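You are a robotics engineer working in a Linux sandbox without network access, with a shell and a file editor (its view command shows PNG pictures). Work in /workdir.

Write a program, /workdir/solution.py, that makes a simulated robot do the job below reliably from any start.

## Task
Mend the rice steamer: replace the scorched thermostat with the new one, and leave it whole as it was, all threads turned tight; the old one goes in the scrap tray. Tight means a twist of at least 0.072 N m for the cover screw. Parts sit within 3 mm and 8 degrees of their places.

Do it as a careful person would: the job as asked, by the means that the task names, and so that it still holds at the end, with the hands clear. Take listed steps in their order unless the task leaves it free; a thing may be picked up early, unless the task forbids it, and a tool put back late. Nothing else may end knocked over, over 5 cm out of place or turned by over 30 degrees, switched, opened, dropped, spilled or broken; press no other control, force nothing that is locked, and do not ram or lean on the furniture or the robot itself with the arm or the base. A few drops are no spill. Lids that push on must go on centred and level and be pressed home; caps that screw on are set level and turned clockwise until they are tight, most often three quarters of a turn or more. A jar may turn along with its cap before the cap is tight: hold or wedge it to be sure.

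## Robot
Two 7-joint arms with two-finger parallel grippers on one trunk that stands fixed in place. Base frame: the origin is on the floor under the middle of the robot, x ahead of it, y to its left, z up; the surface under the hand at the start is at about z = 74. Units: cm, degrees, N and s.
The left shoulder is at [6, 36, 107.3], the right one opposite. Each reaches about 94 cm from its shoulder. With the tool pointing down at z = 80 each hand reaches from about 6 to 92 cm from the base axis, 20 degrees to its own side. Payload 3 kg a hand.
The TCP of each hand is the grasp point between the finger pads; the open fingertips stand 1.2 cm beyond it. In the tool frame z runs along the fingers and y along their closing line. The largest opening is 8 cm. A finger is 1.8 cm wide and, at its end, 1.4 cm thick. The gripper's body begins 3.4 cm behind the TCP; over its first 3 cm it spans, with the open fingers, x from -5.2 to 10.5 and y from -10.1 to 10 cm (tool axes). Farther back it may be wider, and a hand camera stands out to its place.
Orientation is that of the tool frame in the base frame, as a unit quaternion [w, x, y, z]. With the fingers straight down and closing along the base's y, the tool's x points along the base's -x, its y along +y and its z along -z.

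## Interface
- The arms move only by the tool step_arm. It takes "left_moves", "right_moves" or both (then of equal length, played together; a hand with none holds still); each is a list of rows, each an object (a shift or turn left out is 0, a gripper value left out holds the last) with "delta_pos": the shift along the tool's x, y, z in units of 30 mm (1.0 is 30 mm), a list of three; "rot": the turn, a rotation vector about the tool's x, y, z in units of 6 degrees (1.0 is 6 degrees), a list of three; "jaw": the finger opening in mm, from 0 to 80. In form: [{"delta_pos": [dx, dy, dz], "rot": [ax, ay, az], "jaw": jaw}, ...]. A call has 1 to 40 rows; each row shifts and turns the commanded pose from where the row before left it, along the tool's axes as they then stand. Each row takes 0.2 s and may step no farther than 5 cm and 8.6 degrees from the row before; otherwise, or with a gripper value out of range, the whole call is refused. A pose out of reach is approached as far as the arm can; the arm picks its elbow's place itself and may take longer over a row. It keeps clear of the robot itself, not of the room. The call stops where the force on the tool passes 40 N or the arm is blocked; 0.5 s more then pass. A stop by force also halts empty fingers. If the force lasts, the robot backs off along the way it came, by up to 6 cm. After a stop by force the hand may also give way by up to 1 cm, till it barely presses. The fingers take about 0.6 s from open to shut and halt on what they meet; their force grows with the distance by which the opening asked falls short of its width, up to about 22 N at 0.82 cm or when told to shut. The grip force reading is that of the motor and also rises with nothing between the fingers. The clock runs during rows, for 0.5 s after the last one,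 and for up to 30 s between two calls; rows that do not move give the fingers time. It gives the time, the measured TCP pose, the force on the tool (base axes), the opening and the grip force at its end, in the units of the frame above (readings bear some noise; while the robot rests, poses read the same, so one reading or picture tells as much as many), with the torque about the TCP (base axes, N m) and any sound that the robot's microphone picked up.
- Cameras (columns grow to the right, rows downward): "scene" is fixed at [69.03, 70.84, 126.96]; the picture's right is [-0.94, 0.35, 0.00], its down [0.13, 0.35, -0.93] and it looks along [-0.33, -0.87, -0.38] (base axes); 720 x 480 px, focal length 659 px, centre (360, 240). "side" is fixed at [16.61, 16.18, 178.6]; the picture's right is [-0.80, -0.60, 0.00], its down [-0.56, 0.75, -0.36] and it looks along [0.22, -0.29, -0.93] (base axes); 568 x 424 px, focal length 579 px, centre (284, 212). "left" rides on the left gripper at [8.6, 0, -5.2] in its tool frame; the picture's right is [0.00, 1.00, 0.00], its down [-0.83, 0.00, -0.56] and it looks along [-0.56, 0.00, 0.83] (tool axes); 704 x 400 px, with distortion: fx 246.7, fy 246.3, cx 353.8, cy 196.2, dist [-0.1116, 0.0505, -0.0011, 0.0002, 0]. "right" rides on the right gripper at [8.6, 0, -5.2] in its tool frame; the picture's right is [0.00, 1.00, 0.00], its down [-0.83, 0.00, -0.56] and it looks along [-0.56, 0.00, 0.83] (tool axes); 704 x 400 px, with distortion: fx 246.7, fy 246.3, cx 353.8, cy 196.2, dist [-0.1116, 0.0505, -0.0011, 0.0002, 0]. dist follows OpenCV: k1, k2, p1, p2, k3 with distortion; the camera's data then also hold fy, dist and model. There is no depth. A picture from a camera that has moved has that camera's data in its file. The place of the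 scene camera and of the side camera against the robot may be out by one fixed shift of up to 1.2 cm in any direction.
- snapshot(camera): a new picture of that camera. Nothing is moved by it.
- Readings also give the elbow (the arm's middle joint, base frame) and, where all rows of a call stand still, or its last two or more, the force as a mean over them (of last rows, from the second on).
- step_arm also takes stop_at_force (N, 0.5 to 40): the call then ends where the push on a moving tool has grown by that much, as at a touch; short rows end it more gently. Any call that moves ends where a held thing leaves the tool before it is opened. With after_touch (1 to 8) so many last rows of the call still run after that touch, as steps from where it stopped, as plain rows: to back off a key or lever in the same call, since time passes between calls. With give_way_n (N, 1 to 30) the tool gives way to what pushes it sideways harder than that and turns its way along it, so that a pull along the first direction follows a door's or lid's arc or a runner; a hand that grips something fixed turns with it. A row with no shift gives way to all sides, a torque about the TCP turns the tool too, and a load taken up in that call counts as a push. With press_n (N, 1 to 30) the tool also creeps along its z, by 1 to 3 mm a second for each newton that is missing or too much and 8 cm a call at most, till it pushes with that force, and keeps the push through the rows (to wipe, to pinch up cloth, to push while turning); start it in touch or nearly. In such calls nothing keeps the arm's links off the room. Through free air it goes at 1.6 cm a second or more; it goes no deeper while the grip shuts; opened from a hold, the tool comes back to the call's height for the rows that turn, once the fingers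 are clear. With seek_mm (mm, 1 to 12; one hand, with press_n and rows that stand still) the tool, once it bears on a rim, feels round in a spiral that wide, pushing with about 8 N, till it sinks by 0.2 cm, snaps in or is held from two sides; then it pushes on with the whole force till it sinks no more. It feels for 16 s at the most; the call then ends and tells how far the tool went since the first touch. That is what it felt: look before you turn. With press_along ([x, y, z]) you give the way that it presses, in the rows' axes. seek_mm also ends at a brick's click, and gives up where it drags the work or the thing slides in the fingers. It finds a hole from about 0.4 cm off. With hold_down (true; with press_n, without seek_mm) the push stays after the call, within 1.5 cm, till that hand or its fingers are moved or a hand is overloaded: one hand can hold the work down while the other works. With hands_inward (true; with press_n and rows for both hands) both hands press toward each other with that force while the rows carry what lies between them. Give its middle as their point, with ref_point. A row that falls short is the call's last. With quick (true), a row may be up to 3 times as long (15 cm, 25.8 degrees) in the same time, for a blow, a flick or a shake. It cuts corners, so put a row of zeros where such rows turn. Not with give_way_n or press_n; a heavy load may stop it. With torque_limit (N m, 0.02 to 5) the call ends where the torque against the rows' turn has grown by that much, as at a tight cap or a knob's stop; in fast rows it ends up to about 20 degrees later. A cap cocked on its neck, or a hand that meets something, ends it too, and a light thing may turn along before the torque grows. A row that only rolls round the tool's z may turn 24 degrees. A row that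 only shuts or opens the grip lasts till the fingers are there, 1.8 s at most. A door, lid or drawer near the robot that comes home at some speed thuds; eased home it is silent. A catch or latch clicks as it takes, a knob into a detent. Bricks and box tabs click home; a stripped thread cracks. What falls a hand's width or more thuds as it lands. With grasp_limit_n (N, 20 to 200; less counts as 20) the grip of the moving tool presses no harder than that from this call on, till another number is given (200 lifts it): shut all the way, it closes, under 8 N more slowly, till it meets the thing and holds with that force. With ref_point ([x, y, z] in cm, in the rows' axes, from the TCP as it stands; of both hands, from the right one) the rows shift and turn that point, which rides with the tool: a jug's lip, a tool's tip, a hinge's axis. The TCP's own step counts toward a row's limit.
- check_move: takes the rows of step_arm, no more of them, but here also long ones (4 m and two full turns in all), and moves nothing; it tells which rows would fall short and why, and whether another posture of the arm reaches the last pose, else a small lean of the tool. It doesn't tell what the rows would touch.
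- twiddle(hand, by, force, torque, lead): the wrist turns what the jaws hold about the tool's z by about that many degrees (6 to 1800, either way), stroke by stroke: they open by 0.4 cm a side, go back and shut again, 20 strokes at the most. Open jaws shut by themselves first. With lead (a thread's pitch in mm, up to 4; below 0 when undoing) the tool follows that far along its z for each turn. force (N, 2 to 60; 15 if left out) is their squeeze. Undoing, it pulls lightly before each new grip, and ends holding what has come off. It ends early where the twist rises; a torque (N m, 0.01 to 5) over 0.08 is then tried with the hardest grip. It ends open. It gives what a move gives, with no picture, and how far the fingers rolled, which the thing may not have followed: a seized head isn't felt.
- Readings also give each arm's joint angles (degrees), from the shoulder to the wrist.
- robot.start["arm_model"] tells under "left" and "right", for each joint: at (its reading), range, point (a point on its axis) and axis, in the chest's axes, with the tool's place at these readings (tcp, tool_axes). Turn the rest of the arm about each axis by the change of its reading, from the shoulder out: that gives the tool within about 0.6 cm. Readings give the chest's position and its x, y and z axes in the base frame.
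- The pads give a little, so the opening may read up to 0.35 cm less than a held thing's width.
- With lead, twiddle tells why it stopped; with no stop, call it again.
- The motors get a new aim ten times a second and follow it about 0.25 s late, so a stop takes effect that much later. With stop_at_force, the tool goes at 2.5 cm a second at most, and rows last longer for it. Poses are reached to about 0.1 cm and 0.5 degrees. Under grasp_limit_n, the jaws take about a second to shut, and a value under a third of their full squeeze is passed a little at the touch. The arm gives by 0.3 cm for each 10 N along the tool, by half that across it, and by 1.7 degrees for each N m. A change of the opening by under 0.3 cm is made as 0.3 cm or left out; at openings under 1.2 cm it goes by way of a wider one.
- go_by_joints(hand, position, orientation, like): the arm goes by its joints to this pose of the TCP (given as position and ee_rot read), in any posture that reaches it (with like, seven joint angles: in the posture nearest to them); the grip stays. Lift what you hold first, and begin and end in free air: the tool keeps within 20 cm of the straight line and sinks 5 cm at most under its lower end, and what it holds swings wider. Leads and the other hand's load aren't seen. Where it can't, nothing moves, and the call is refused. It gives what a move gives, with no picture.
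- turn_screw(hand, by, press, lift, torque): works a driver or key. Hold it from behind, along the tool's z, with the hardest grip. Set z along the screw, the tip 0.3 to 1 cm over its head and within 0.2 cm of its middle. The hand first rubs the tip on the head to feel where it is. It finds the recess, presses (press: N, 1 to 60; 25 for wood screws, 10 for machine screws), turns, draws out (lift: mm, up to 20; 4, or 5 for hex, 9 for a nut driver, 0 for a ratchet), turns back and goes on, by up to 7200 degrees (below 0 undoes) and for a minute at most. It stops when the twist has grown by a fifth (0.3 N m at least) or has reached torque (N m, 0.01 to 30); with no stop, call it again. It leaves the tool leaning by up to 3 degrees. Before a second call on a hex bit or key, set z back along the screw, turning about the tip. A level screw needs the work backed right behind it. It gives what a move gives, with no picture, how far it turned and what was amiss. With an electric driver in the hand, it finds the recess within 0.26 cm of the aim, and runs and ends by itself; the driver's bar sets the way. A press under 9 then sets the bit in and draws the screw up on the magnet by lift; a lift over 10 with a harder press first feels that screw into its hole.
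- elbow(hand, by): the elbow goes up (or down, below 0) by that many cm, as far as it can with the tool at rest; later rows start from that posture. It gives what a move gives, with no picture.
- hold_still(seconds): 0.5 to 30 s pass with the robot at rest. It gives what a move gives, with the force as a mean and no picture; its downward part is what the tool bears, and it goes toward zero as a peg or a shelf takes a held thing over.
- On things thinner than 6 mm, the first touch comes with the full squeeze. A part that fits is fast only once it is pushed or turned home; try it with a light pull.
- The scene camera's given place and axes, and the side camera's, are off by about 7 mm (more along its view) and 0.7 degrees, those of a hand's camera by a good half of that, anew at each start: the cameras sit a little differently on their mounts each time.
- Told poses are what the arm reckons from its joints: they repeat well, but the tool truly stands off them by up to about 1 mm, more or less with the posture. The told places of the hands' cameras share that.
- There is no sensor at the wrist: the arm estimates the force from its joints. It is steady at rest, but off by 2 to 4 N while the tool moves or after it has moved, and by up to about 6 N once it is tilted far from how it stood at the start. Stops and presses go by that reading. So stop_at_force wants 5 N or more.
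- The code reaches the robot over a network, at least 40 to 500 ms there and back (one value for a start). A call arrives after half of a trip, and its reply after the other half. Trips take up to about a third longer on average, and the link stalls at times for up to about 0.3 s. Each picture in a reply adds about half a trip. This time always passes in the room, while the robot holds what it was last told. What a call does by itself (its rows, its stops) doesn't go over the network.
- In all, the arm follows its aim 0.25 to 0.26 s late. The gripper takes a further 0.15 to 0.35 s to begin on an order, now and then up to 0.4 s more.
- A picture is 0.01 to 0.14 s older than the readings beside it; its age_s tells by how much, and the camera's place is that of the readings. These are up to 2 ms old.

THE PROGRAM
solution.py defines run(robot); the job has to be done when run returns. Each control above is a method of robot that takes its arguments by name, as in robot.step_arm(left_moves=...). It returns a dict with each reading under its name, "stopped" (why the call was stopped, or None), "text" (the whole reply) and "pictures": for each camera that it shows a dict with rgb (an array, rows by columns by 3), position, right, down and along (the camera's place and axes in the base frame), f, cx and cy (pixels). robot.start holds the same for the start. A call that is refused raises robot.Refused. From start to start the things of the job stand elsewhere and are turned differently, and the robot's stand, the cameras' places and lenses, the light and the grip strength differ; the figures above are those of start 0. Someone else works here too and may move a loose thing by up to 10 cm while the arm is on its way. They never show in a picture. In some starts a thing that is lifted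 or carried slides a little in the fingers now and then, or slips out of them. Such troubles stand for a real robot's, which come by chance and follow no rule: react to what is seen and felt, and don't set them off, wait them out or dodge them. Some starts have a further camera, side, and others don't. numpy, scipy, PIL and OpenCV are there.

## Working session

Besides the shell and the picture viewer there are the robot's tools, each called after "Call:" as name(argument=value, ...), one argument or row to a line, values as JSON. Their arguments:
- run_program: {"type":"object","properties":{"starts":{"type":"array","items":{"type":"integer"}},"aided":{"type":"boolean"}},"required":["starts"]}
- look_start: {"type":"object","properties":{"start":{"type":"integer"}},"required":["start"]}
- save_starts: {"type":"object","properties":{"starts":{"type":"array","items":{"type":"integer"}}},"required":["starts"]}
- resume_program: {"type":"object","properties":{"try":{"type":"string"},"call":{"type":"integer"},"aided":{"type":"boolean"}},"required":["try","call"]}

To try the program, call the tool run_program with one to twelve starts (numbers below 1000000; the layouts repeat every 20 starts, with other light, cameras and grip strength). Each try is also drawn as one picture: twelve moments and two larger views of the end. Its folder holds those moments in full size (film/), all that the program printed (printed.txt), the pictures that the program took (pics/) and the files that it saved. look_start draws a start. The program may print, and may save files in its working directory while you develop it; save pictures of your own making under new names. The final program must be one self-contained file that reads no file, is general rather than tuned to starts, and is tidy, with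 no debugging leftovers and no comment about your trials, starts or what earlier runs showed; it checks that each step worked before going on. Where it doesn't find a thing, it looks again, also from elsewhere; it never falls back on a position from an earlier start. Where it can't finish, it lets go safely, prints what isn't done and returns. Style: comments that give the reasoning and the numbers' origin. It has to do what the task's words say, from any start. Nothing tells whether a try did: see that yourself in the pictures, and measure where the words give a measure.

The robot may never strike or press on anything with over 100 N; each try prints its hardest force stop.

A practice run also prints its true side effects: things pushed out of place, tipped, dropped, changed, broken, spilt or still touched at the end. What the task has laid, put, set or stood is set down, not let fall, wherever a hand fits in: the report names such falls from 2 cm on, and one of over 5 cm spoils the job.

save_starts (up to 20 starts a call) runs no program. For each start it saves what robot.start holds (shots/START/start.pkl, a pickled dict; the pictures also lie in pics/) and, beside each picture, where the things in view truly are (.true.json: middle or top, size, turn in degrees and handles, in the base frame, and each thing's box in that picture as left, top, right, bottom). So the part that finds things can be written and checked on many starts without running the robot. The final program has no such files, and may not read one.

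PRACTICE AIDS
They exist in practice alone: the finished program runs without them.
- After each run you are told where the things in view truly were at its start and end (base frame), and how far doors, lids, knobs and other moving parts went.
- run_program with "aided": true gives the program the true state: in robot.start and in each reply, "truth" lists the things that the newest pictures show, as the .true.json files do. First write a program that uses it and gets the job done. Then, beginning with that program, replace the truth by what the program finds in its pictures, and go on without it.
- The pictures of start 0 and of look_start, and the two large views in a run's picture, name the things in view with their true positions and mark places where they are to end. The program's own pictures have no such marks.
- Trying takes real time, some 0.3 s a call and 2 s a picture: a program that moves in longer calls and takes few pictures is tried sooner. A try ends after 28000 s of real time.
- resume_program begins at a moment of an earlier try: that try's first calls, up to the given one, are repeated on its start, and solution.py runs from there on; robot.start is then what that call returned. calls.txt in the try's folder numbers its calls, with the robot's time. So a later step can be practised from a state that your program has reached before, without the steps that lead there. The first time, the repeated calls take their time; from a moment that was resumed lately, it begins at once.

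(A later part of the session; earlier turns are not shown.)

View /tmp/aim.png

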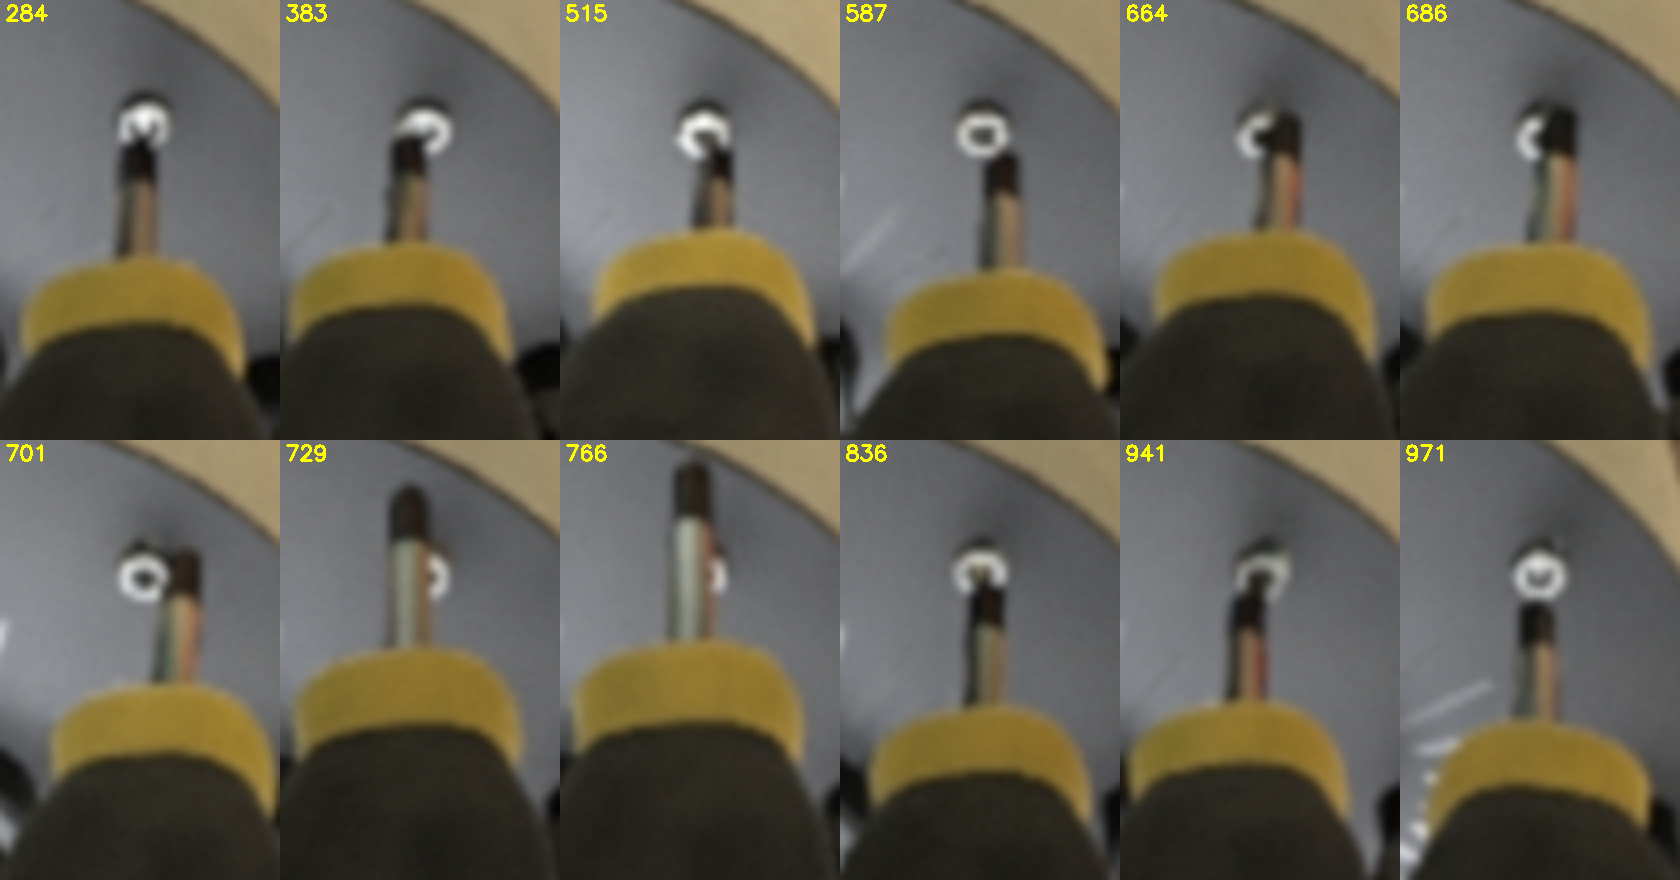

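```bash
cd /workdir && ls && cat build.sh && wc -l src/*.py && cat src/job.py
```

```text
build.sh
dev
pics
runs
shots
solution.py
src
src_033
src_038
src_040
src_049
src_056
src_059
src_060
start0
#!/bin/sh
cd /workdir && cat src/head.py src/see.py src/things.py src/arm.py src/job.py > solution.py
for f in "$@"; do cat dev/$f.py >> solution.py; done
python3 -m py_compile solution.py && rm -rf __pycache__ && wc -l solution.py
  203 src/arm.py
   95 src/head.py
  659 src/job.py
  230 src/see.py
  132 src/things.py
 1319 total


# ---------------------------------------------------------------- the job
HOVER = 5.5  # from this far above a grip the camera sees the whole thing, past the fingers
LEVEL = (1, 1, 0, 0, 0, 5)  # how a thing on a known level may differ from where it was expected
SLIP = (0.4, 0.1, 0.4, 1, 8, 2)  # how a thing may shift between the pads: mostly along them
LOOKOUTS = ((0, 0), (3, -9), (3, 9), (9, 0), (-12, 0))  # above a place, and all round it

# The driver changes hands above the steamer, slanted so that both wrists lean to their own side.
MEETING = pose((45, 0, 31), turn("x", 45) @ down(90)) @ inv(BY_SHAFT.tool)

# Corners of the gripper's body, and of the motor and the camera before and behind it, in the tool frame.
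HAND = np.vstack([block(np.linspace(-2.1, 2.1, 5), np.linspace(-10.1, 10.1, 9), (-3.4, -9.0)),
                  block((-5.3, 7.3, 11.0), (-2.2, 0.0, 2.2), (-4.2,))])

# Shifts and turns of the tool with which a part feels for its seat. The fits leave about 1 mm of
# play, and the part's place in the fingers is least certain along the tool's x.
FEELERS = [nudge(np.array([x, y, 0, 0, 0, yaw])) for x, y, yaw in (
    (0, 0, 0), (0.14, 0, 0), (-0.14, 0, 0), (0, 0.14, 0), (0, -0.14, 0), (0.28, 0, 0), (-0.28, 0, 0),
    (0, 0, 0.8), (0, 0, -0.8))]

# The height over the cover at which the driver's tip sits in a screw that is home, or free.
HOME, FREE = 0.08, 0.52


class Screw:
    """One of the cover's captive screws, and what the driver has felt of it."""

    def __init__(self, place):
        self.place, self.level, self.strokes = place, HOME, 0
        self.shift = np.zeros(3)  # from where its cross is seen to where it was found

    @property
    def press(self):
        return 8.0 if self.level < 0.35 else 6.0  # once free, it wobbles


def persist(step, *args):
    """Every step starts from what the hands hold and see, so it can simply be begun again."""
    for _ in range(5):
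        try:
            return step(*args)
        except Mishap as mishap:
            print(f"Trying again: {mishap}.")
    return step(*args)


class Job:
    def __init__(self, robot):
        self.left, self.right = Arm(robot, "left"), Arm(robot, "right")
        self.steamer = Thing("steamer", Form(STEAMER, 180, 0.48))
        self.cover = Thing("cover", Form(COVER, 180, 0.45, [BY_KNOB], pose(1.3 * UP), pose(0.3 * UP)))
        self.lever = Thing("lever", Form(LEVER, 360, 0.55, LEVER_GRIPS, seat=pose((-3.3, 0, -1.6))))
        self.spring = Thing("spring", Form(SPRING, ROUND, 0.82, SPRING_GRIPS, seat=pose(-2.8 * UP)),
                            Form(STRAY, ROUND, 0.7, [BY_COILS], self.cover.rest, pose(-2.8 * UP)))
        self.old = Thing("old thermostat", Form(OLD, ROUND, 0.6, THERMOSTAT_GRIPS, pose(0.4 * UP), pose(-4.6 * UP)),
                         Form(TOPPLED, 360, 0.5, [BY_FLANKS], pose(0.4 * UP), pose(-4.4 * UP)))
        self.new = Thing("new thermostat", Form(NEW, ROUND, 0.55, THERMOSTAT_GRIPS, seat=pose(-4.6 * UP)))
        self.driver = Thing("screwdriver", Form(DRIVER, 360, 0.5, DRIVER_GRIPS, pose(0.75 * UP, turn("y", 7))))
        self.tray = Thing("scrap tray", Form(TRAY, 180, 0.45))
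        self.battens = Thing("cover rest", Form(BATTENS, 180, 0.65))
        self.leaflet = Thing("leaflet", Form(LEAFLET, 60, 0.45))  # it faces the robot, within 30 degrees
        self.screws = [Screw(place) for place in SCREWS]
        self.site = None  # the spot on the board under the steamer's middle
        self.driver_place = None  # where the driver was taken from

    # ------------------------------------------------------------ finding things
    def looks(self, thing):
        """In the steamer, the new thermostat's top is as grey as what is round it."""
        return NEW[1:] if thing is self.new and self.inside(thing) else thing.shape

    def match(self, view, thing, radius):
        """The thing's best pose within the radius of its last, and the share of its outline that is met."""
        shape, give = self.looks(thing), np.multiply(LEVEL, [1, 1, 1, 1, 1, thing.period != ROUND])
        if thing is self.cover:
            give = (1, 1, 0.7, 3, 3, 5)  # it may lie half off its rest
        T, support = refit(view, shape, thing.T, give, thing.sure)
        if support < 0.85:
            # With pins in its holes the lever looks the same either way round.
            half = 90 if thing is self.lever and self.inside(thing) else thing.period // 2
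            yaws = [0] if thing.period == ROUND else range(-half, half, 5)
            guesses = search(view, shape, thing.T, radius, yaws, 24 if thing is self.spring else 6)
            other, better, _ = max((fit([view], shape, guess, give) for guess in guesses), key=lambda result: result[1])
            if better > support + 0.05:
                return other, better
        return T, support

    def spot(self, arm, thing, radius):
        """One picture: is the thing where it was last seen, or within the radius of there?"""
        if thing is self.spring and self.inside(thing):  # hard to make out there, but the stem holds it
            seen = self.spot(arm, self.steamer, radius)
            thing.T = self.steamer.T @ thing.seat
            return seen
        view = arm.look()
        if arm.load:
            view.hide(arm.load.shape, view.tool @ arm.hold)
        T, support = self.match(view, thing, radius)
        if support >= thing.sure:
            thing.T = T
        return support >= thing.sure

    def find(self, arm, thing, radius=13.0):
        """Looks from where the hand is and then, if need be, from other places."""
        if self.spot(arm, thing, radius):
            return
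        for shift in LOOKOUTS:
            arm.overlook(thing.p[:2] + shift)
            if self.spot(arm, thing, radius + 5):
                return
        raise Trouble(f"the {thing.name} cannot be found")

    def landings(self, thing):
        """How and where a thing may have come down: a form, a pose, and a radius round that. Cover
        and steamer are 9.2 cm in radius; on the board, beside them, a thing may bounce far."""
        aside = at(thing.p - self.steamer.p, 0)
        board = pose(at(self.steamer.p, 0) + turn("z", heading(aside)) @ (max(norm(aside), 12.0), 0, 0))
        for form in thing.forms:
            if form.shape is STRAY:
                yield form, pose(self.cover.p), 8.5
                continue
            yield form, board @ form.rest, 25.0
            if form.seat is not None:
                yield form, pose(self.steamer.p + form.seat[2, 3] * UP), 9.0

    def recover(self, arm, thing):
        """Finds a thing that fell. It may have bounced to any side, so it is looked for from all
        round, and the clearest sighting counts. That may be aslant: a look from above follows."""
        place, landings = thing.p[:2], list(self.landings(thing))
        sightings = [(0.0, thing.forms[0], self.resting(thing))]
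        for shift in LOOKOUTS:
            arm.overlook(place + shift)
            view = arm.look()
            for form, T, radius in landings:
                thing.assume(form, T)
                thing.T, support = self.match(view, thing, radius)
                if abs(thing.p[2] - self.resting(thing)[2, 3]) < 3.0:  # on the right side of the rim
                    sightings.append((support - form.sure, form, thing.T))
        thing.assume(*max(sightings, key=lambda sighting: sighting[0])[1:])
        arm.overlook(thing.p)
        self.find(arm, thing)

    def hover(self, arm, thing, plan):
        """Goes over plan(), a tool pose that depends on where the thing is, until a look from
        there agrees. Things may have been moved while the hand was on its way."""
        self.make_way(arm)
        for _ in range(4):
            over = raised(plan(), HOVER)
            arm.travel(over)
            self.find(arm, thing)
            if near(over, raised(plan(), HOVER), 1.0, 20.0):
                if not near(arm.T, over, 1.0, 20.0):
                    arm.travel(over)
                return plan()
        raise Mishap(f"the {thing.name} is not seen twice in the same place")

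    def inside(self, thing):
        return thing.seat is not None and self.steamer.T is not None and norm((thing.p - self.steamer.p)[:2]) < 9.0

    def resting(self, thing):
        """The thing's pose once it has come to rest below where it was last seen."""
        base = pose((RIM + thing.seat[2, 3]) * UP) if self.inside(thing) else thing.rest
        return pose(at(thing.p, 0), turn("z", heading(thing.T[:3, 0]))) @ base

    # ------------------------------------------------------------ finding room
    def make_way(self, arm):
        (self.left if arm is self.right else self.right).park()

    def room(self, points, but, tray):
        """The least distance from the points to anything that stands on the board, but one.
        Fingers need only miss the tray's walls; a load must miss all of it."""
        clouds = [carry(self.steamer.T, cloud) for cloud in BULK] + [carry(self.tray.T, cloud) for cloud in tray]
        if but.shape is STRAY:  # it lies on the cover
            clouds += [carry(self.cover.T, cloud) for cloud in STUDS]
            but = self.cover
        clouds += [carry(thing.T, thing.cloud) for thing in (self.cover, self.lever, self.old, self.new, self.driver)
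                   if thing is not but and thing.T is not None and thing.p[2] < 5.0]
        behind, aside, _ = carry(inv(self.leaflet.T @ SHEET), points).T
        gaps = [np.maximum(-behind - 0.4, np.abs(aside) - 28.0).min()]  # its ends are seen only roughly
        for cloud in clouds:
            hull, top = cv2.convexHull(cloud[:, :2].astype(np.float32)), cloud[:, 2].max()
            gaps += [max(-cv2.pointPolygonTest(hull, (x, y), True), z - top) for x, y, z in points]
        return min(gaps)

    def leeway(self, T, thing, grip):
        """The room round a hand at T whose fingers are open for this grip."""
        tips = block((-0.9, 0.0, 0.9), np.outer((-1, 1), grip.jaw / 2 + np.linspace(0, 1.5, 4)).ravel(), (1.2,))
        return self.room(carry(T, np.vstack([HAND, tips])), thing, WALLS)

    def roomiest(self, goals, thing, grip=None):
        """Of these tool poses, the least turned one that leaves the hand 1.5 cm all round."""
        grip = grip or thing.grips[0]
        return max(goals, key=lambda T: min(self.leeway(T, thing, grip), 1.5) - abs(heading(-T[:3, 0])) / 200)

    def choose_grip(self, thing):
        """The thing's first grip that leaves the hand 0.7 cm, or else the one that leaves it most,
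        and the tool's pose in it."""
        tight = []
        for grip in thing.grips:
            goal = self.roomiest([T @ grip.tool for T in spins(thing.T, grip.step)], thing, grip)
            leeway = self.leeway(goal, thing, grip)
            if self.inside(thing) or leeway > 0.7:
                return grip, goal
            tight.append((leeway, grip, goal))
        leeway, grip, goal = max(tight, key=lambda choice: choice[0])
        if leeway < -0.5:  # the sizes are rounded up by about that much
            raise Trouble(f"there is no room for a hand at the {thing.name}")
        return grip, goal

    def free_spot(self, arm):
        """The tool pose that puts the load on the emptiest part of the arm's half of the board.
        The board reaches 36 cm to either side, but there are pegs in its left corner."""
        thing = arm.load

        def merit(T):
            room = min(self.room(carry(T, thing.cloud[::6]), thing, [self.tray.cloud]),
                       self.leeway(T @ inv(arm.hold), thing, arm.held_by),
                       self.leeway(T @ thing.grips[0].tool, thing, thing.grips[0]), 3.0)
            x, y, _ = T[:3, 3] - self.site
            return room + abs(y) / 10 - abs(x) / 100

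        ys = range(16, 27, 2) if arm is self.left else range(-32, -15, 2)
        spots = [pose(self.site + (x, y, 0)) @ thing.rest for x in range(-11, 8, 2) for y in ys]
        return max(spots, key=merit) @ inv(arm.hold)

    # ------------------------------------------------------------ taking and putting
    def pick(self, arm, thing):
        if arm.load is thing:
            arm.play(STILL)  # only a fresh reading shows that it is still held
            return
        self.make_way(arm)
        if thing.p[2] > self.resting(thing)[2, 3] + 3.0:  # it left the fingers in mid-air
            self.recover(arm, thing)
        else:
            thing.T = self.resting(thing)
        arm.jaws(thing.grips[0].jaw)
        self.hover(arm, thing, lambda: self.choose_grip(thing)[1])
        grip, goal = self.choose_grip(thing)
        if grip is thing.grips[0]:
            self.lift(arm, thing, grip, goal)
        else:
            arm.jaws(grip.jaw)
            self.lift(arm, thing, grip, goal)
            self.set_down(arm, self.free_spot(arm))
            raise Mishap(f"the {thing.name} first had to be moved into the open")

    def lift(self, arm, thing, grip, goal):
        """Grips the thing and eases it up. A cover that is still screwed on would lift the steamer."""
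        arm.grasp(thing, grip, goal)
        start, force = arm.T, min(arm.read("wrist_force")[2], 1.0)  # more is the fingertips resting
        arm.play(arm.line_rows(start, raised(start, 0.8), 0.3) + STILL)
        # Two rough gauges of the pull: the arm's own estimate, and its sag of 0.03 cm a newton.
        pull = (force - arm.read("wrist_force")[2] + (start[2, 3] + 0.8 - arm.p[2]) / 0.03) / 2
        if thing is self.cover and pull > 4.5:
            arm.move(start, 0.3)
            arm.release(HOVER)
            raise Stuck("the cover does not come free")
        arm.move(raised(start, 3.0), 1.0)

    def set_down(self, arm, goal):
        """Lowers the load by touch, from 2.5 cm up: one that has swung in the fingers hangs low."""
        self.make_way(arm)
        arm.travel(raised(goal, 2.5))
        for _ in range(3):
            if not arm.touch(raised(goal, -1.5)):
                raise Mishap(f"there is nothing under the {arm.load.name}")
            if arm.p[2] < goal[2, 3] + 0.4:
                break
        thing = arm.load
        arm.release(HOVER)
        thing.T = self.resting(thing)

    def set_aside(self, arm):
        """Puts the load down on the board, from where it can be gripped afresh."""
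        if arm.load is self.cover:
            goal = self.roomiest([T @ self.cover.rest @ inv(arm.hold) for T in spins(self.battens.T, 180)], self.cover)
        elif arm.load is self.driver:
            goal = self.driver_place @ inv(arm.hold)
< truncated lines 304-381 >
... of the cover."""
        return raised(pose(carry(self.cover.T, point), down(self.left.yaw)) @ pose(-tip), height)

    def gauge_driver(self, place):
        """Measures the driver in the left hand. Its black tip shows only against the light
        board, and how far it sticks out is felt on the cover, next to the screw."""
        left = self.left
        left.travel(pose(self.site + (-3, 14, HIGH), DOWN), height=HIGH)
        view = left.look()
        T, support = refit(view, moved(DRIVER, left.hold), view.tool, (0.4, 0.1, 0.4, 1, 8, 0))
        left.hold = inv(view.tool) @ T @ left.hold
        if support < 0.5 or lean(left.hold[:3, 0]) > 6.0 or left.prised:
            self.return_driver()
            raise Mishap("the screwdriver sits askew in the fingers")
        self.find(left, self.cover)
        self.cover.T = self.resting(self.cover)
        left.travel(self.over_screw(0.8 * place, left.hold[:3, 3], 1.5), height=HIGH)
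        if not left.touch(raised(left.T, -2.5)):
            raise Mishap("the screwdriver's tip did not meet the cover")
        left.hold[2, 3] = left.p[2] - self.cover.p[2]
        left.hold = inv(view.tool) @ fit([view], DRIVER, view.tool @ left.hold, (0, 0.3, 0.3, 0, 3, 3))[0]
        left.move(self.over_screw(0.8 * place, left.hold[:3, 3], 1.3))
        left.move(self.over_screw(place, left.hold[:3, 3], 1.3))

    def set_tip(self, screw, shift):
        """Presses the tip on the screw, aiming by one picture of both the driver and the cover:
        the one settles in the fingers and the other creeps with the steamer. Returns the tip."""
        left, view = self.left, self.left.look()
        T, held, _ = fit([view], DRIVER, view.tool @ left.hold, (0, 0.1, 0.1, 0, 1, 1), 5.0)
        view.hide(DRIVER, T)
        cover, seen = refit(view, COVER, self.cover.T, LEVEL)
        if min(held, seen) < 0.4 or left.prised:
            left.move(raised(left.T, 2.0))
            raise Mishap("the screwdriver or the cover has shifted")
        self.cover.T, tip = cover, carry(inv(view.tool), T[:3, 3])
        goal = self.over_screw(screw.place + shift, tip, screw.level + 0.55)
        left.move(goal)
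        left.settle(goal, 1)
        left.play([{}] * 5, press_n=screw.press)
        return tip

    def level(self, screw, tip):
        """The pressed tip's height over the cover."""
        level = carry(self.left.T, tip)[2] - self.cover.p[2]
        if level < 0.05 and screw.level > 0.25:
            self.left.move(raised(self.left.T, 2.0))
            raise Mishap("the tip has slid off the screw")
        return level

    def enter(self, screw):
        """Finds the mouth of the cross, where the tip stands 0.1 cm over its level. The mouth is
        0.2 cm in radius and the aim may be out by as much. A tip that misses stands on the head,
        0.3 cm over its level, and is tried again all round."""
        for shift in (screw.shift, *drum(0.2, 0.0, sides=6)[[0, 3, 1, 4, 2, 5]]):
            tip = self.set_tip(screw, shift)
            if self.level(screw, tip) < screw.level + 0.2:
                screw.shift = (screw.shift + shift) / 2
                return tip
            self.left.move(raised(self.left.T, 0.7))
        return self.set_tip(screw, screw.shift)

    def stroke(self, screw, sense, limit):
        """Three quarters of a turn; sense 1 tightens. The wrist winds back by whole quarters, so
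        that the tip meets the cross in step, and the first quarter is slow, to let it drop in.
        The driver can swing between the pads, so the hand first moves over till it is upright.
        Returns the tip, and whether the twist passed the limit."""
        left = self.left
        back = 90.0 * ((abs(left.roll_room()[sense < 0]) + 5.0) // 90.0)
        left.play(left.roll_rows(-sense * back) + STILL)
        tip = self.enter(screw)
        rest = min(abs(left.roll_room()[sense > 0]), 273.0) - 90.0
        rows = [{"delta_pos": [tip[0] / 6, 0, 0]}] * 2
        rows += left.roll_rows(sense * 90.0, 9.1) + left.roll_rows(sense * rest, 17.0)
        tip[0] = 0.0
        stopped = left.play(rows, press_n=screw.press, torque_limit=limit, ref_point=tip.tolist())
        # A stroke lifts the head by 0.06 cm; much more means that the tip has ridden out.
        screw.level = min(self.level(screw, tip), screw.level + 0.1)
        return tip, stopped

    def draw_out(self, sense):
        """Eases the tip off the flanks, where it would cling, and lifts it by 1 cm."""
        self.left.play(self.left.roll_rows(-sense * 3.0) + [{}, {"delta_pos": [0, 0, -1 / 3]}])

    def begin_screw(self, screw, sense):
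        self.fetch_driver()
        self.gauge_driver(screw.place)
        screw.shift = np.zeros(3)
        self.left.play(self.left.roll_rows(self.left.roll_room()[sense < 0]))

    def undo(self, screw, strokes=9):
        """The thread is under six turns long, or eight strokes; the ninth is to spare. A screw
        that binds at the thread's very start is not forced, but run in a little and out again."""
        self.begin_screw(screw, -1)
        for _ in range(15):
            _, stopped = self.stroke(screw, -1, 0.45)
            self.draw_out(-1)
            risen = screw.level > FREE - 0.14
            if not stopped:
                screw.strokes += 1
            elif risen:
                self.stroke(screw, 1, 0.35)
                self.draw_out(1)
                screw.strokes = min(screw.strokes - 1, strokes - 2)
            if risen and screw.strokes >= strokes:
                break

    def twist(self, **pressing):
        """The twist reading after a small step clockwise."""
        self.left.play(self.left.roll_rows(6.0) + STILL, **pressing)
        return self.left.read("torque")[2]

    def feels_tight(self, tip):
        """Turns on in small steps till the twist reads 0.4 N m, and draws out. That is short of
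        the 0.7 at which the steamer turns along. The reading strays by up to 0.35 with the
        posture, so the last steps are repeated in the air: the difference must be twice 0.072."""
        left, gap, twists = self.left, self.left.gap, [0.0] * 3
        for _ in range(15):
            twists = twists[1:] + [self.twist(press_n=8.0, ref_point=tip.tolist())]
            # A weak grip gives first: the square handle then begins to prise the fingers open.
            yielded, risen = left.gap > gap + 0.08, np.mean(twists) > 0.4
            if yielded or risen or left.roll_room()[1] < 0:
                break
        self.draw_out(1)
        if yielded or not risen:
            return yielded
        left.play(left.roll_rows(-15.0))
        return np.mean(twists) - np.mean([self.twist() for _ in range(3)]) > 2 * 0.072

    def tighten(self, screw):
        self.begin_screw(screw, 1)
        for _ in range(16):
            tip, stopped = self.stroke(screw, 1, 0.35)
            if not stopped:
                self.draw_out(1)
            elif self.feels_tight(tip):
                if screw.level < HOME + 0.17:
                    return
                self.undo(screw, screw.strokes + 3)
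                raise Mishap("a screw binds before it is home")
        raise Mishap("a screw does not come tight")

    # ------------------------------------------------------------ the steps
    def find_steamer(self):
        self.left.park()
        self.right.travel(pose((43, -6, 35), SLANT), height=HIGH)
        self.cover.T = pose((52, 5, RIM + 0.3))  # the search starts in the middle of the hands' reach
        self.find(self.right, self.cover, 25.0)
        self.steamer.T = self.cover.T @ inv(self.cover.seat)

    def calibrate(self, arm):
        """Feels the height of the cover's knob, then finds how the hand's camera truly sits: only
        the right mount makes views of the cover from all sides agree."""
        self.make_way(arm)
        arm.jaws(0.0)
        self.cover.T = self.resting(self.cover)
        knob = RIM + 0.3 + KNOB + 1.1  # the fingertips reach 1.2 past the TCP, and give a little
        goal = self.hover(arm, self.cover, lambda: pose(at(self.cover.p, knob), DOWN))
        if not arm.touch(raised(goal, -3.0)):
            raise Mishap("the fingers did not meet the cover's knob")
        arm.floor += arm.p[2] - knob
        sign, views = 1 if arm is self.right else -1, []
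        for yaw, z, aside in ((0, 22, 0), (0, 28, -9), (90, 28, 8), (90, 22, 0), (180, 22, 0), (180, 28, 9)):
            arm.travel(pose(at(self.cover.p, z), down(sign * yaw)) @ pose((0, sign * aside, 0)), 8.0)
            views.append(arm.look())
        T = self.resting(self.cover)
        for reach in (40.0, 25.0, 12.0):  # a mount 1 cm out puts opposite views 40 px apart
            T = fit(views, COVER[:1], T, (1, 1, 0, 0, 0, 0), reach, [0.5] * 6)[0]
        T, support, mount = fit(views, COVER, T, (1, 1, 0, 0, 0, 3), 4.0, [0.5] * 6)
        arm.travel(pose(at(self.cover.p, HIGH), DOWN))
        if support < 0.6:
            raise Mishap("the views of the cover do not agree")
        self.cover.T, self.steamer.T, arm.mount = T, T @ inv(self.cover.seat), mount

    def survey(self, arm, *things):
        """Finds the things on the arm's own half of the board."""
        self.site = at(self.steamer.p, 0)
        half = self.site + (-3, 20 if arm is self.left else -20, 0)
        arm.overlook(half)
        for thing in things:
            thing.T = pose(half) @ thing.rest
            self.find(arm, thing, 20.0)

    def find_leaflet(self):
        """The leaflet stands somewhere behind the board, which ends 14 cm past the steamer's middle.
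        If no look shows how far behind, the hands keep out of all that space."""
        edge = pose(self.site + (16, -26, 0))
        for y in (-20, -28, -12):
            self.right.overlook(self.site + (-3, y, 0))
            self.leaflet.T = edge @ pose((4, 0, 0))
            if self.spot(self.right, self.leaflet, 12.0) and self.leaflet.p[0] > edge[0, 3]:
                return
        self.leaflet.T = edge

    def take_off_cover(self):
        try:
            self.pick(self.left, self.cover)
        except Stuck:
            for screw in self.screws:
                persist(self.undo, screw, screw.strokes + 3)
            persist(self.return_driver)
            raise
        if self.lever.T is None:  # where the cover first comes off is where the steamer now stands
            self.steamer.T = self.resting(self.cover) @ inv(self.cover.seat)
            for thing in (self.lever, self.spring, self.old):
                thing.T = self.steamer.T @ thing.seat
        self.set_aside(self.left)
        self.find(self.left, self.cover)

    def take_out_lever(self):
        self.pick(self.right, self.lever)
        self.set_aside(self.right)
        self.find(self.right, self.lever)

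    def take_out_spring(self):
        """The left hand keeps the spring while the right one swaps the thermostats."""
        self.pick(self.left, self.spring)
        self.left.park()

    def scrap_old(self):
        right, old = self.right, self.old
        self.pick(right, old)
        goal = self.hover(right, self.tray, lambda: self.roomiest(
            [T @ inv(right.hold) for T in spins(self.tray.T @ old.rest, ROUND)], old))
        self.set_down(right, goal)
        self.find(right, old)
        self.find(right, self.tray)
        if norm((old.p - self.tray.p)[:2]) > 4.6:  # on the tray's wall it would be 5.1 or more
            raise Mishap("the old thermostat is not in the tray")

    def put_in(self, thing):
        right = self.right
        self.pick(right, thing)
        self.hover(right, self.steamer, lambda: self.seat_goal(thing, right.hold))
        if thing is self.lever:
            self.check_hold(right, 0.3)
        self.seat(right)

    def put_back_spring(self):
        left, spring = self.left, self.spring
        self.pick(left, spring)
        self.hover(left, self.steamer, lambda: self.seat_goal(spring, left.hold))
        self.feel_in(left)
        left.release(3.0)
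        # A second pinch, across the first, centres it round the collar and shows that it stands.
        spring.T = self.steamer.T @ spring.seat
        goal = spring.T @ pose(R=turn("z", -90)) @ BY_COILS.tool
        left.travel(raised(goal, HOVER))
        left.grasp(spring, BY_COILS, goal)
        left.release(HOVER)

    def put_back_cover(self):
        """The cover hides the steamer from the hand that carries it, so that is measured first."""
        left, cover = self.left, self.cover
        if not left.load and cover.p[2] < RIM / 2:
            self.hover(left, self.steamer, lambda: self.steamer.T @ cover.seat @ BY_KNOB.tool)
        self.pick(left, cover)
        left.travel(raised(self.seat_goal(cover, left.hold), HOVER))
        self.check_hold(left, 0.0)
        self.seat(left)
        for screw in self.screws:
            screw.level = FREE

    def clear(self, arm):
        """Puts down whatever is still held, and takes the hand away."""
        if arm.load is self.driver and arm is self.left:
            self.hand_over(self.left, self.right, BY_SHAFT)
        elif arm.load:
            self.set_aside(arm)
        arm.park()


def run(robot):
    job = Job(robot)
    steps = [("find the steamer", job.find_steamer),
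             ("gauge the left camera", job.calibrate, job.left),
             ("find the cover's rest", job.survey, job.left, job.battens),
             ("gauge the right camera", job.calibrate, job.right),
             ("find the tool and the parts", job.survey, job.right, job.driver, job.tray, job.new),
             ("find the leaflet", job.find_leaflet),
             ("undo the first screw", job.undo, job.screws[0]),
             ("undo the second screw", job.undo, job.screws[1]),
             ("lay the screwdriver down", job.return_driver),
             ("take off the cover", job.take_off_cover),
             ("take out the lever", job.take_out_lever),
             ("take out the spring", job.take_out_spring),
             ("put the old thermostat in the tray", job.scrap_old),
             ("seat the new thermostat", job.put_in, job.new),
             ("put back the spring", job.put_back_spring),
             ("put back the lever", job.put_in, job.lever),
             ("put back the cover", job.put_back_cover),
             ("tighten the first screw", job.tighten, job.screws[0]),
             ("tighten the second screw", job.tighten, job.screws[1]),
             ("put back the screwdriver", job.return_driver)]
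    try:
        while steps:
            persist(*steps[0][1:])
            steps.pop(0)
        print("The steamer is mended.")
    except Exception as trouble:  # whatever went wrong, the hands must still let go
        print(f"Stopped: {trouble}. Not done: {'; '.join(step[0] for step in steps)}.")
    for arm in (job.left, job.right):
        try:
            persist(job.clear, arm)
        except (Trouble, robot.Refused) as trouble:
            print(f"The {arm.side} hand is not clear: {trouble}.")
```

```bash
cd /workdir && sed -n 300,385p src/job.py
```

```text
        arm.move(raised(seat, 2.5))
        for feeler in FEELERS:
            goal = seat @ feeler
            arm.move(raised(goal, 1.3), 0.5)
            arm.settle(raised(goal, 1.3))
            if arm.touch(raised(goal, -0.5), 0.08) and arm.p[2] < goal[2, 3] + 0.35:
                return True
        return False

    def seat(self, arm):
        thing = arm.load
        if not self.feel_in(arm):
            self.set_aside(arm)
            raise Mishap(f"the {thing.name} does not go into its seat")
        arm.release(HOVER)
        view, placed = arm.look(), self.resting(thing)
        thing.T, support, _ = fit([view], self.looks(thing), placed, (0.3, 0.3, 0, 0, 0, 2))
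        if support < thing.sure or not near(thing.T, placed, 0.35, 4.0):
            raise Mishap(f"the {thing.name} has not stayed in its seat")

    # ------------------------------------------------------------ the driver
    def hand_over(self, giver, taker, grip):
        """The driver lies flat but must be held from behind, so it goes by way of both hands."""
        giver.travel(MEETING @ inv(giver.hold), height=HIGH)
        taker.travel(MEETING @ grip.tool @ pose(-7.5 * UP), grip.jaw, HIGH)
        T, support = refit(taker.look(), moved(DRIVER, giver.hold), giver.T, SLIP)
        if support < 0.5:
            taker.park()
            if giver is self.right:
                self.set_aside(giver)
            raise Mishap("the screwdriver is not seen in the other hand")
        self.driver.T = T @ giver.hold
        taker.grasp(self.driver, grip, self.driver.T @ grip.tool)
        giver.release(8.0)
        giver.park()

    def fetch_driver(self):
        if self.left.load is self.driver:
            return
        self.pick(self.right, self.driver)
        if self.driver_place is None:
            self.driver_place = self.driver.T
        self.hand_over(self.right, self.left, BY_HANDLE)

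    def return_driver(self):
        if self.left.load is self.driver:
            self.hand_over(self.left, self.right, BY_SHAFT)
        self.pick(self.right, self.driver)
        self.set_aside(self.right)
        self.find(self.right, self.driver)
        if not near(self.driver.T, self.driver_place, 2.0, 15.0):
            raise Mishap("the screwdriver has rolled off its place")
        self.driver_place = None

    def over_screw(self, point, tip, height):
        """The upright tool pose that sets the tip this high over a point of the cover."""
        return raised(pose(carry(self.cover.T, point), down(self.left.yaw)) @ pose(-tip), height)

    def gauge_driver(self, place):
        """Measures the driver in the left hand. Its black tip shows only against the light
        board, and how far it sticks out is felt on the cover, next to the screw."""
        left = self.left
        left.travel(pose(self.site + (-3, 14, HIGH), DOWN), height=HIGH)
        view = left.look()
        T, support = refit(view, moved(DRIVER, left.hold), view.tool, (0.4, 0.1, 0.4, 1, 8, 0))
        left.hold = inv(view.tool) @ T @ left.hold
        if support < 0.5 or lean(left.hold[:3, 0]) > 6.0 or left.prised:
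            self.return_driver()
            raise Mishap("the screwdriver sits askew in the fingers")
        self.find(left, self.cover)
        self.cover.T = self.resting(self.cover)
        left.travel(self.over_screw(0.8 * place, left.hold[:3, 3], 1.5), height=HIGH)
        if not left.touch(raised(left.T, -2.5)):
            raise Mishap("the screwdriver's tip did not meet the cover")
        left.hold[2, 3] = left.p[2] - self.cover.p[2]
        left.hold = inv(view.tool) @ fit([view], DRIVER, view.tool @ left.hold, (0, 0.3, 0.3, 0, 3, 3))[0]
        left.move(self.over_screw(0.8 * place, left.hold[:3, 3], 1.3))
        left.move(self.over_screw(place, left.hold[:3, 3], 1.3))

    def set_tip(self, screw, shift):
        """Presses the tip on the screw, aiming by one picture of both the driver and the cover:
        the one settles in the fingers and the other creeps with the steamer. Returns the tip."""
        left, view = self.left, self.left.look()
        T, held, _ = fit([view], DRIVER, view.tool @ left.hold, (0, 0.1, 0.1, 0, 1, 1), 5.0)
        view.hide(DRIVER, T)
        cover, seen = refit(view, COVER, self.cover.T, LEVEL)
```

```bash
cd /workdir && cat src/head.py src/arm.py
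```

```text
"""Mends the rice steamer: swaps its scorched thermostat for the new one.

The steamer stands upside down on a wooden board. Under its screwed cover lie, from the top, a
switch lever, a spring and the thermostat. Everything is located with the two hand cameras, and
heights are confirmed by touch.

Poses are 4 x 4 matrices in the base frame (cm, degrees), but z counts from the top of the board.
"""
from collections import namedtuple
from contextlib import suppress

import cv2
import numpy as np
from numpy.linalg import inv, norm
from scipy.spatial.transform import Rotation


class Trouble(Exception):
    """The job cannot go on."""


class Mishap(Trouble):
    """A step went wrong in a way that starting it again may cure."""


class Halted(Mishap):
    """A hand did not get to where it was sent."""


class Stuck(Mishap):
    """The cover is still held fast."""


# ---------------------------------------------------------------- geometry
UP = np.array([0.0, 0.0, 1.0])
DOWN = np.diag([-1.0, 1.0, -1.0])  # fingers straight down, closing along y


def turn(axis, degrees):
    return Rotation.from_euler(axis, degrees, degrees=True).as_matrix()


def rotvec(R):
    return Rotation.from_matrix(R).as_rotvec(degrees=True)


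def rotmat(v):
    return Rotation.from_rotvec(v, degrees=True).as_matrix()


def wrap(degrees):
    return (degrees + 180.0) % 360.0 - 180.0


def heading(v):
    return np.degrees(np.arctan2(v[1], v[0]))


def lean(axis):
    return np.degrees(np.arccos(min(abs(axis[2]), 1.0)))


def at(p, z):
    return np.array([p[0], p[1], z])


def down(yaw):
    return turn("z", yaw) @ DOWN


def pose(p=(0, 0, 0), R=np.eye(3)):
    return np.vstack([np.column_stack([R, p]), [0, 0, 0, 1]])


def nudge(d):
    return pose(d[:3], rotmat(d[3:]))


def raised(T, height):
    return pose(height * UP) @ T


def spins(T, step):
    """T turned about its own z in steps, all the way round."""
    return [T @ pose(R=turn("z", yaw)) for yaw in range(0, 360, step)]


def near(A, B, distance, angle):
    return norm(A[:3, 3] - B[:3, 3]) < distance and norm(rotvec(A[:3, :3].T @ B[:3, :3])) < angle


def carry(T, points):
    return np.asarray(points, float) @ T[:3, :3].T + T[:3, 3]




# ---------------------------------------------------------------- moving
SAFE = 22.0  # TCP height at which fingers and small loads pass over the steamer
HIGH = 27.0  # the same with the driver hanging from the hand
SLANT = turn("y", 25) @ DOWN  # with the hand like this its camera looks almost straight down
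STILL = [{}, {}]  # the arm follows 0.25 s late and creeps a little longer


class Arm:
    def __init__(self, robot, side):
        self.robot, self.side, self.reply = robot, side, robot.start
        model = robot.start["arm_model"][side]
        self.wrist_range = np.array(model["range"][6], float) + [12, -12]
        self.wrist_sense = np.sign(np.dot(model["axis"][6], model["tool_axes"][2]))
        self.shoulder = np.array(model["point"][0][:2])
        self.floor = 75.2  # the table at about 74 and the board on it; a touch refines this
        self.seat = inv(self.T) @ self.lens_pose(robot.start["pictures"][side])
        self.mount = np.zeros(6)
        self.load = self.hold = self.held_by = None  # the held thing, its pose in the tool, the grip

    def read(self, name):
        return np.array(self.reply[f"{self.side}_{name}"], float)

    @property
    def T(self):
        R = Rotation.from_quat(np.roll(self.read("ee_rot"), -1)).as_matrix()
        return pose(self.read("position") - self.floor * UP, R)

    @property
    def p(self):
        return self.T[:3, 3]

    @property
    def yaw(self):
        return heading(-self.T[:3, 0])

    @property
    def gap(self):
        return float(self.read("opening"))

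    @property
    def prised(self):
        """The load has twisted between the pads and holds them apart."""
        return self.gap > self.held_by.width + 0.25

    def lens_pose(self, picture):
        axes = np.column_stack([picture[k] for k in ("right", "down", "along")])
        return pose(picture["position"] - self.floor * UP, axes)

    def look(self):
        picture = self.robot.snapshot(camera=self.side)["pictures"][self.side]
        return View(picture, self.lens_pose(picture) @ inv(self.seat), self.seat, self.mount, self.gap)

    def roll_room(self, target=None):
        """How far the wrist can roll about the tool's z, here or over a target: (least, most)."""
        room = np.sort((self.wrist_range - self.read("joint angles")[6]) * self.wrist_sense)
        if target is not None:
            room -= heading(target[:2] - self.shoulder) - heading(self.p[:2] - self.shoulder)
        return room.tolist()

    @staticmethod
    def roll_rows(angle, pace=22.0):
        n = int(abs(angle) / pace) + 1
        return [{"rot": [0, 0, angle / n / 6]} for _ in range(n)]

    @staticmethod
    def line_rows(A, B, pace=4.0):
        shift, spin = B[:3, 3] - A[:3, 3], rotvec(A[:3, :3].T @ B[:3, :3])
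        n = int(max(norm(shift) / pace, norm(spin) / 8.0)) + 1
        return [{"delta_pos": (shift @ A[:3, :3] @ rotmat(spin * k / n) / n / 3).tolist(),
                 "rot": (spin / n / 6).tolist()} for k in range(n)]

    def play(self, rows, **options):
        """Runs the rows, and returns why they were stopped, if they were."""
        for i in range(0, len(rows), 40):
            self.reply = self.robot.step_arm(**{self.side + "_moves": rows[i:i + 40]}, **options)
            if self.load and self.gap < self.held_by.width - 0.3:
                raise Mishap(f"the {self.unload().name} slipped out of the fingers")
            if self.reply["stopped"]:
                break
        return self.reply["stopped"]

    def go(self, rows, goal, **options):
        stopped = self.play(rows + STILL, **options)
        if stopped and "blocked" in stopped:
            self.unwind()
        if stopped or not near(self.T, goal, 0.8, 4.0):
            raise Halted(f"the {self.side} hand was stopped on its way")

    def move(self, goal, pace=4.0, **options):
        self.go(self.line_rows(self.T, goal, pace), goal, **options)

    def settle(self, goal, tries=2):
        """Takes out the millimetre by which a move misses its end."""
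        for _ in range(tries):
            if not near(self.T, goal, 0.04, 0.35):
                self.move(goal)

    def travel(self, goal, jaw=None, height=SAFE):
        """Up, round by the way for which the wrist has room, across and down."""
        start, end = self.T, goal[:3, 3]
        rel = start[:3, :3].T @ goal[:3, :3]
        roll = heading([rel[0, 0] + rel[1, 1], rel[1, 0] - rel[0, 1]])
        least, most = self.roll_room(end)
        roll = min((roll, roll - 360, roll + 360), key=lambda r: max(least - r, r - most, 0) + abs(r) / 1e3)
        far = abs(roll) >= 20 or norm((end - self.p)[:2]) > 2.0
        height = height if far else max(self.p[2], end[2])
        top, over = (raised(T, max(height - T[2, 3], 0)) for T in (start, goal))
        rows = self.line_rows(start, top)
        if jaw is not None:
            rows[0]["jaw"] = 10.0 * jaw
        if far:
            self.go(rows + self.roll_rows(roll), top @ pose(R=turn("z", roll)))
            self.unwind()
            self.move(over)
            if lean(goal[:3, 2]) < 30.0:  # leaning further, it is close to the other hand
                self.unwind()
        else:
            self.go(rows + self.line_rows(top, over), over)
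        if abs(self.p[2] - end[2]) > 0.2:
            self.move(goal)

    def unwind(self):
        """Moves and rolls wind the first and third joints, which nearly share an axis, against
        each other, till the elbow swings out to a wall. This undoes it with the tool at rest."""
        _, tilt, swing = self.read("joint angles")[:3]
        if abs(tilt * np.sin(np.radians(swing))) > 8.0:  # the upper arm's lean to the side
            self.reply = self.robot.elbow(hand=self.side, by=30.0)
        joints = self.read("joint angles")
        if abs(joints[2]) > 30.0:
            joints[:3] = joints[0] + joints[2], joints[1] * np.cos(np.radians(joints[2])), 0.0
            with suppress(self.robot.Refused):
                self.reply = self.robot.go_by_joints(hand=self.side, position=self.read("position").tolist(),
                                                     orientation=self.read("ee_rot").tolist(), like=joints.tolist())

    def park(self):
        """Out to the arm's own side, so far ahead that the upper arm stands upright: there are
        walls close behind the elbows and to the right of them."""
        goal = pose((55, 44 if self.side == "left" else -31, 28), down(self.yaw))
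        if not near(self.T, goal, 2.0, 5.0):
            self.travel(goal, height=HIGH)

    def overlook(self, place):
        """Takes the camera, which is 6 cm behind the TCP, high over a place."""
        with suppress(Halted):  # at the end of the arm's reach, a place near by does as well
            self.travel(pose(at(place, 28) + (6, 0, 0), SLANT), height=HIGH)

    def touch(self, goal, pace=0.2):
        """Creeps toward the goal. True if it met something on the way. The force reading can
        stop a move in free air, so a touch must come twice in the same place."""
        for _ in range(6):
            before = self.p
            if not self.play(self.line_rows(self.T, goal, pace) + STILL, stop_at_force=5.0):
                return False
            if norm(self.p - before) < 0.15:
                break
        return True

    def jaws(self, width):
        self.play([{"jaw": 10.0 * width}, {}])

    def close(self, grip):
        """A thing that sits in a recess cannot yield to the fingers: they meet it softly, and the
        hand then follows them sideways. (Openings under 1.2 cm cannot be crept up on.)"""
        before = self.T
        if grip.width > 1.2:
            self.jaws(grip.width + 0.1)
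        self.jaws(grip.ask)
        self.play([{"delta_pos": [0, carry(inv(before), self.p)[1] / 3, 0]}])

    def grasp(self, thing, grip, goal):
        """Goes in along the fingers to the goal, and takes hold."""
        start = self.T
        try:
            self.move(goal @ pose(-2.5 * UP), stop_at_force=12.0)
            self.settle(goal @ pose(-2.5 * UP), 1)
            with suppress(Halted):  # fingertips that land on something low still reach the thing
                self.move(goal, 0.5, stop_at_force=8.0)
                self.settle(goal, 1)
            if not near(self.T, goal, 0.6, 4.0):
                raise Halted(f"the fingers were stopped short of the {thing.name}")
            self.close(grip)
            if abs(self.gap - grip.width) > 0.25:
                raise Mishap(f"the fingers did not close on the {thing.name}")
        except Mishap:
            self.jaws(grip.jaw)
            self.move(start, 2.0)
            raise
        # The pads centre the thing between them; along the other axes any miss stays.
        miss = carry(inv(self.T), goal[:3, 3]) * [1, 0, 1]
        self.load, self.hold, self.held_by = thing, pose(miss) @ inv(goal) @ thing.T, grip

    def unload(self):
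        thing, self.load = self.load, None
        thing.T = self.T @ self.hold
        return thing

    def release(self, back):
        """Opens and draws back along the fingers."""
        self.unload()
        self.jaws(self.held_by.jaw)
        self.move(self.T @ pose(-back * UP), 2.0)
```

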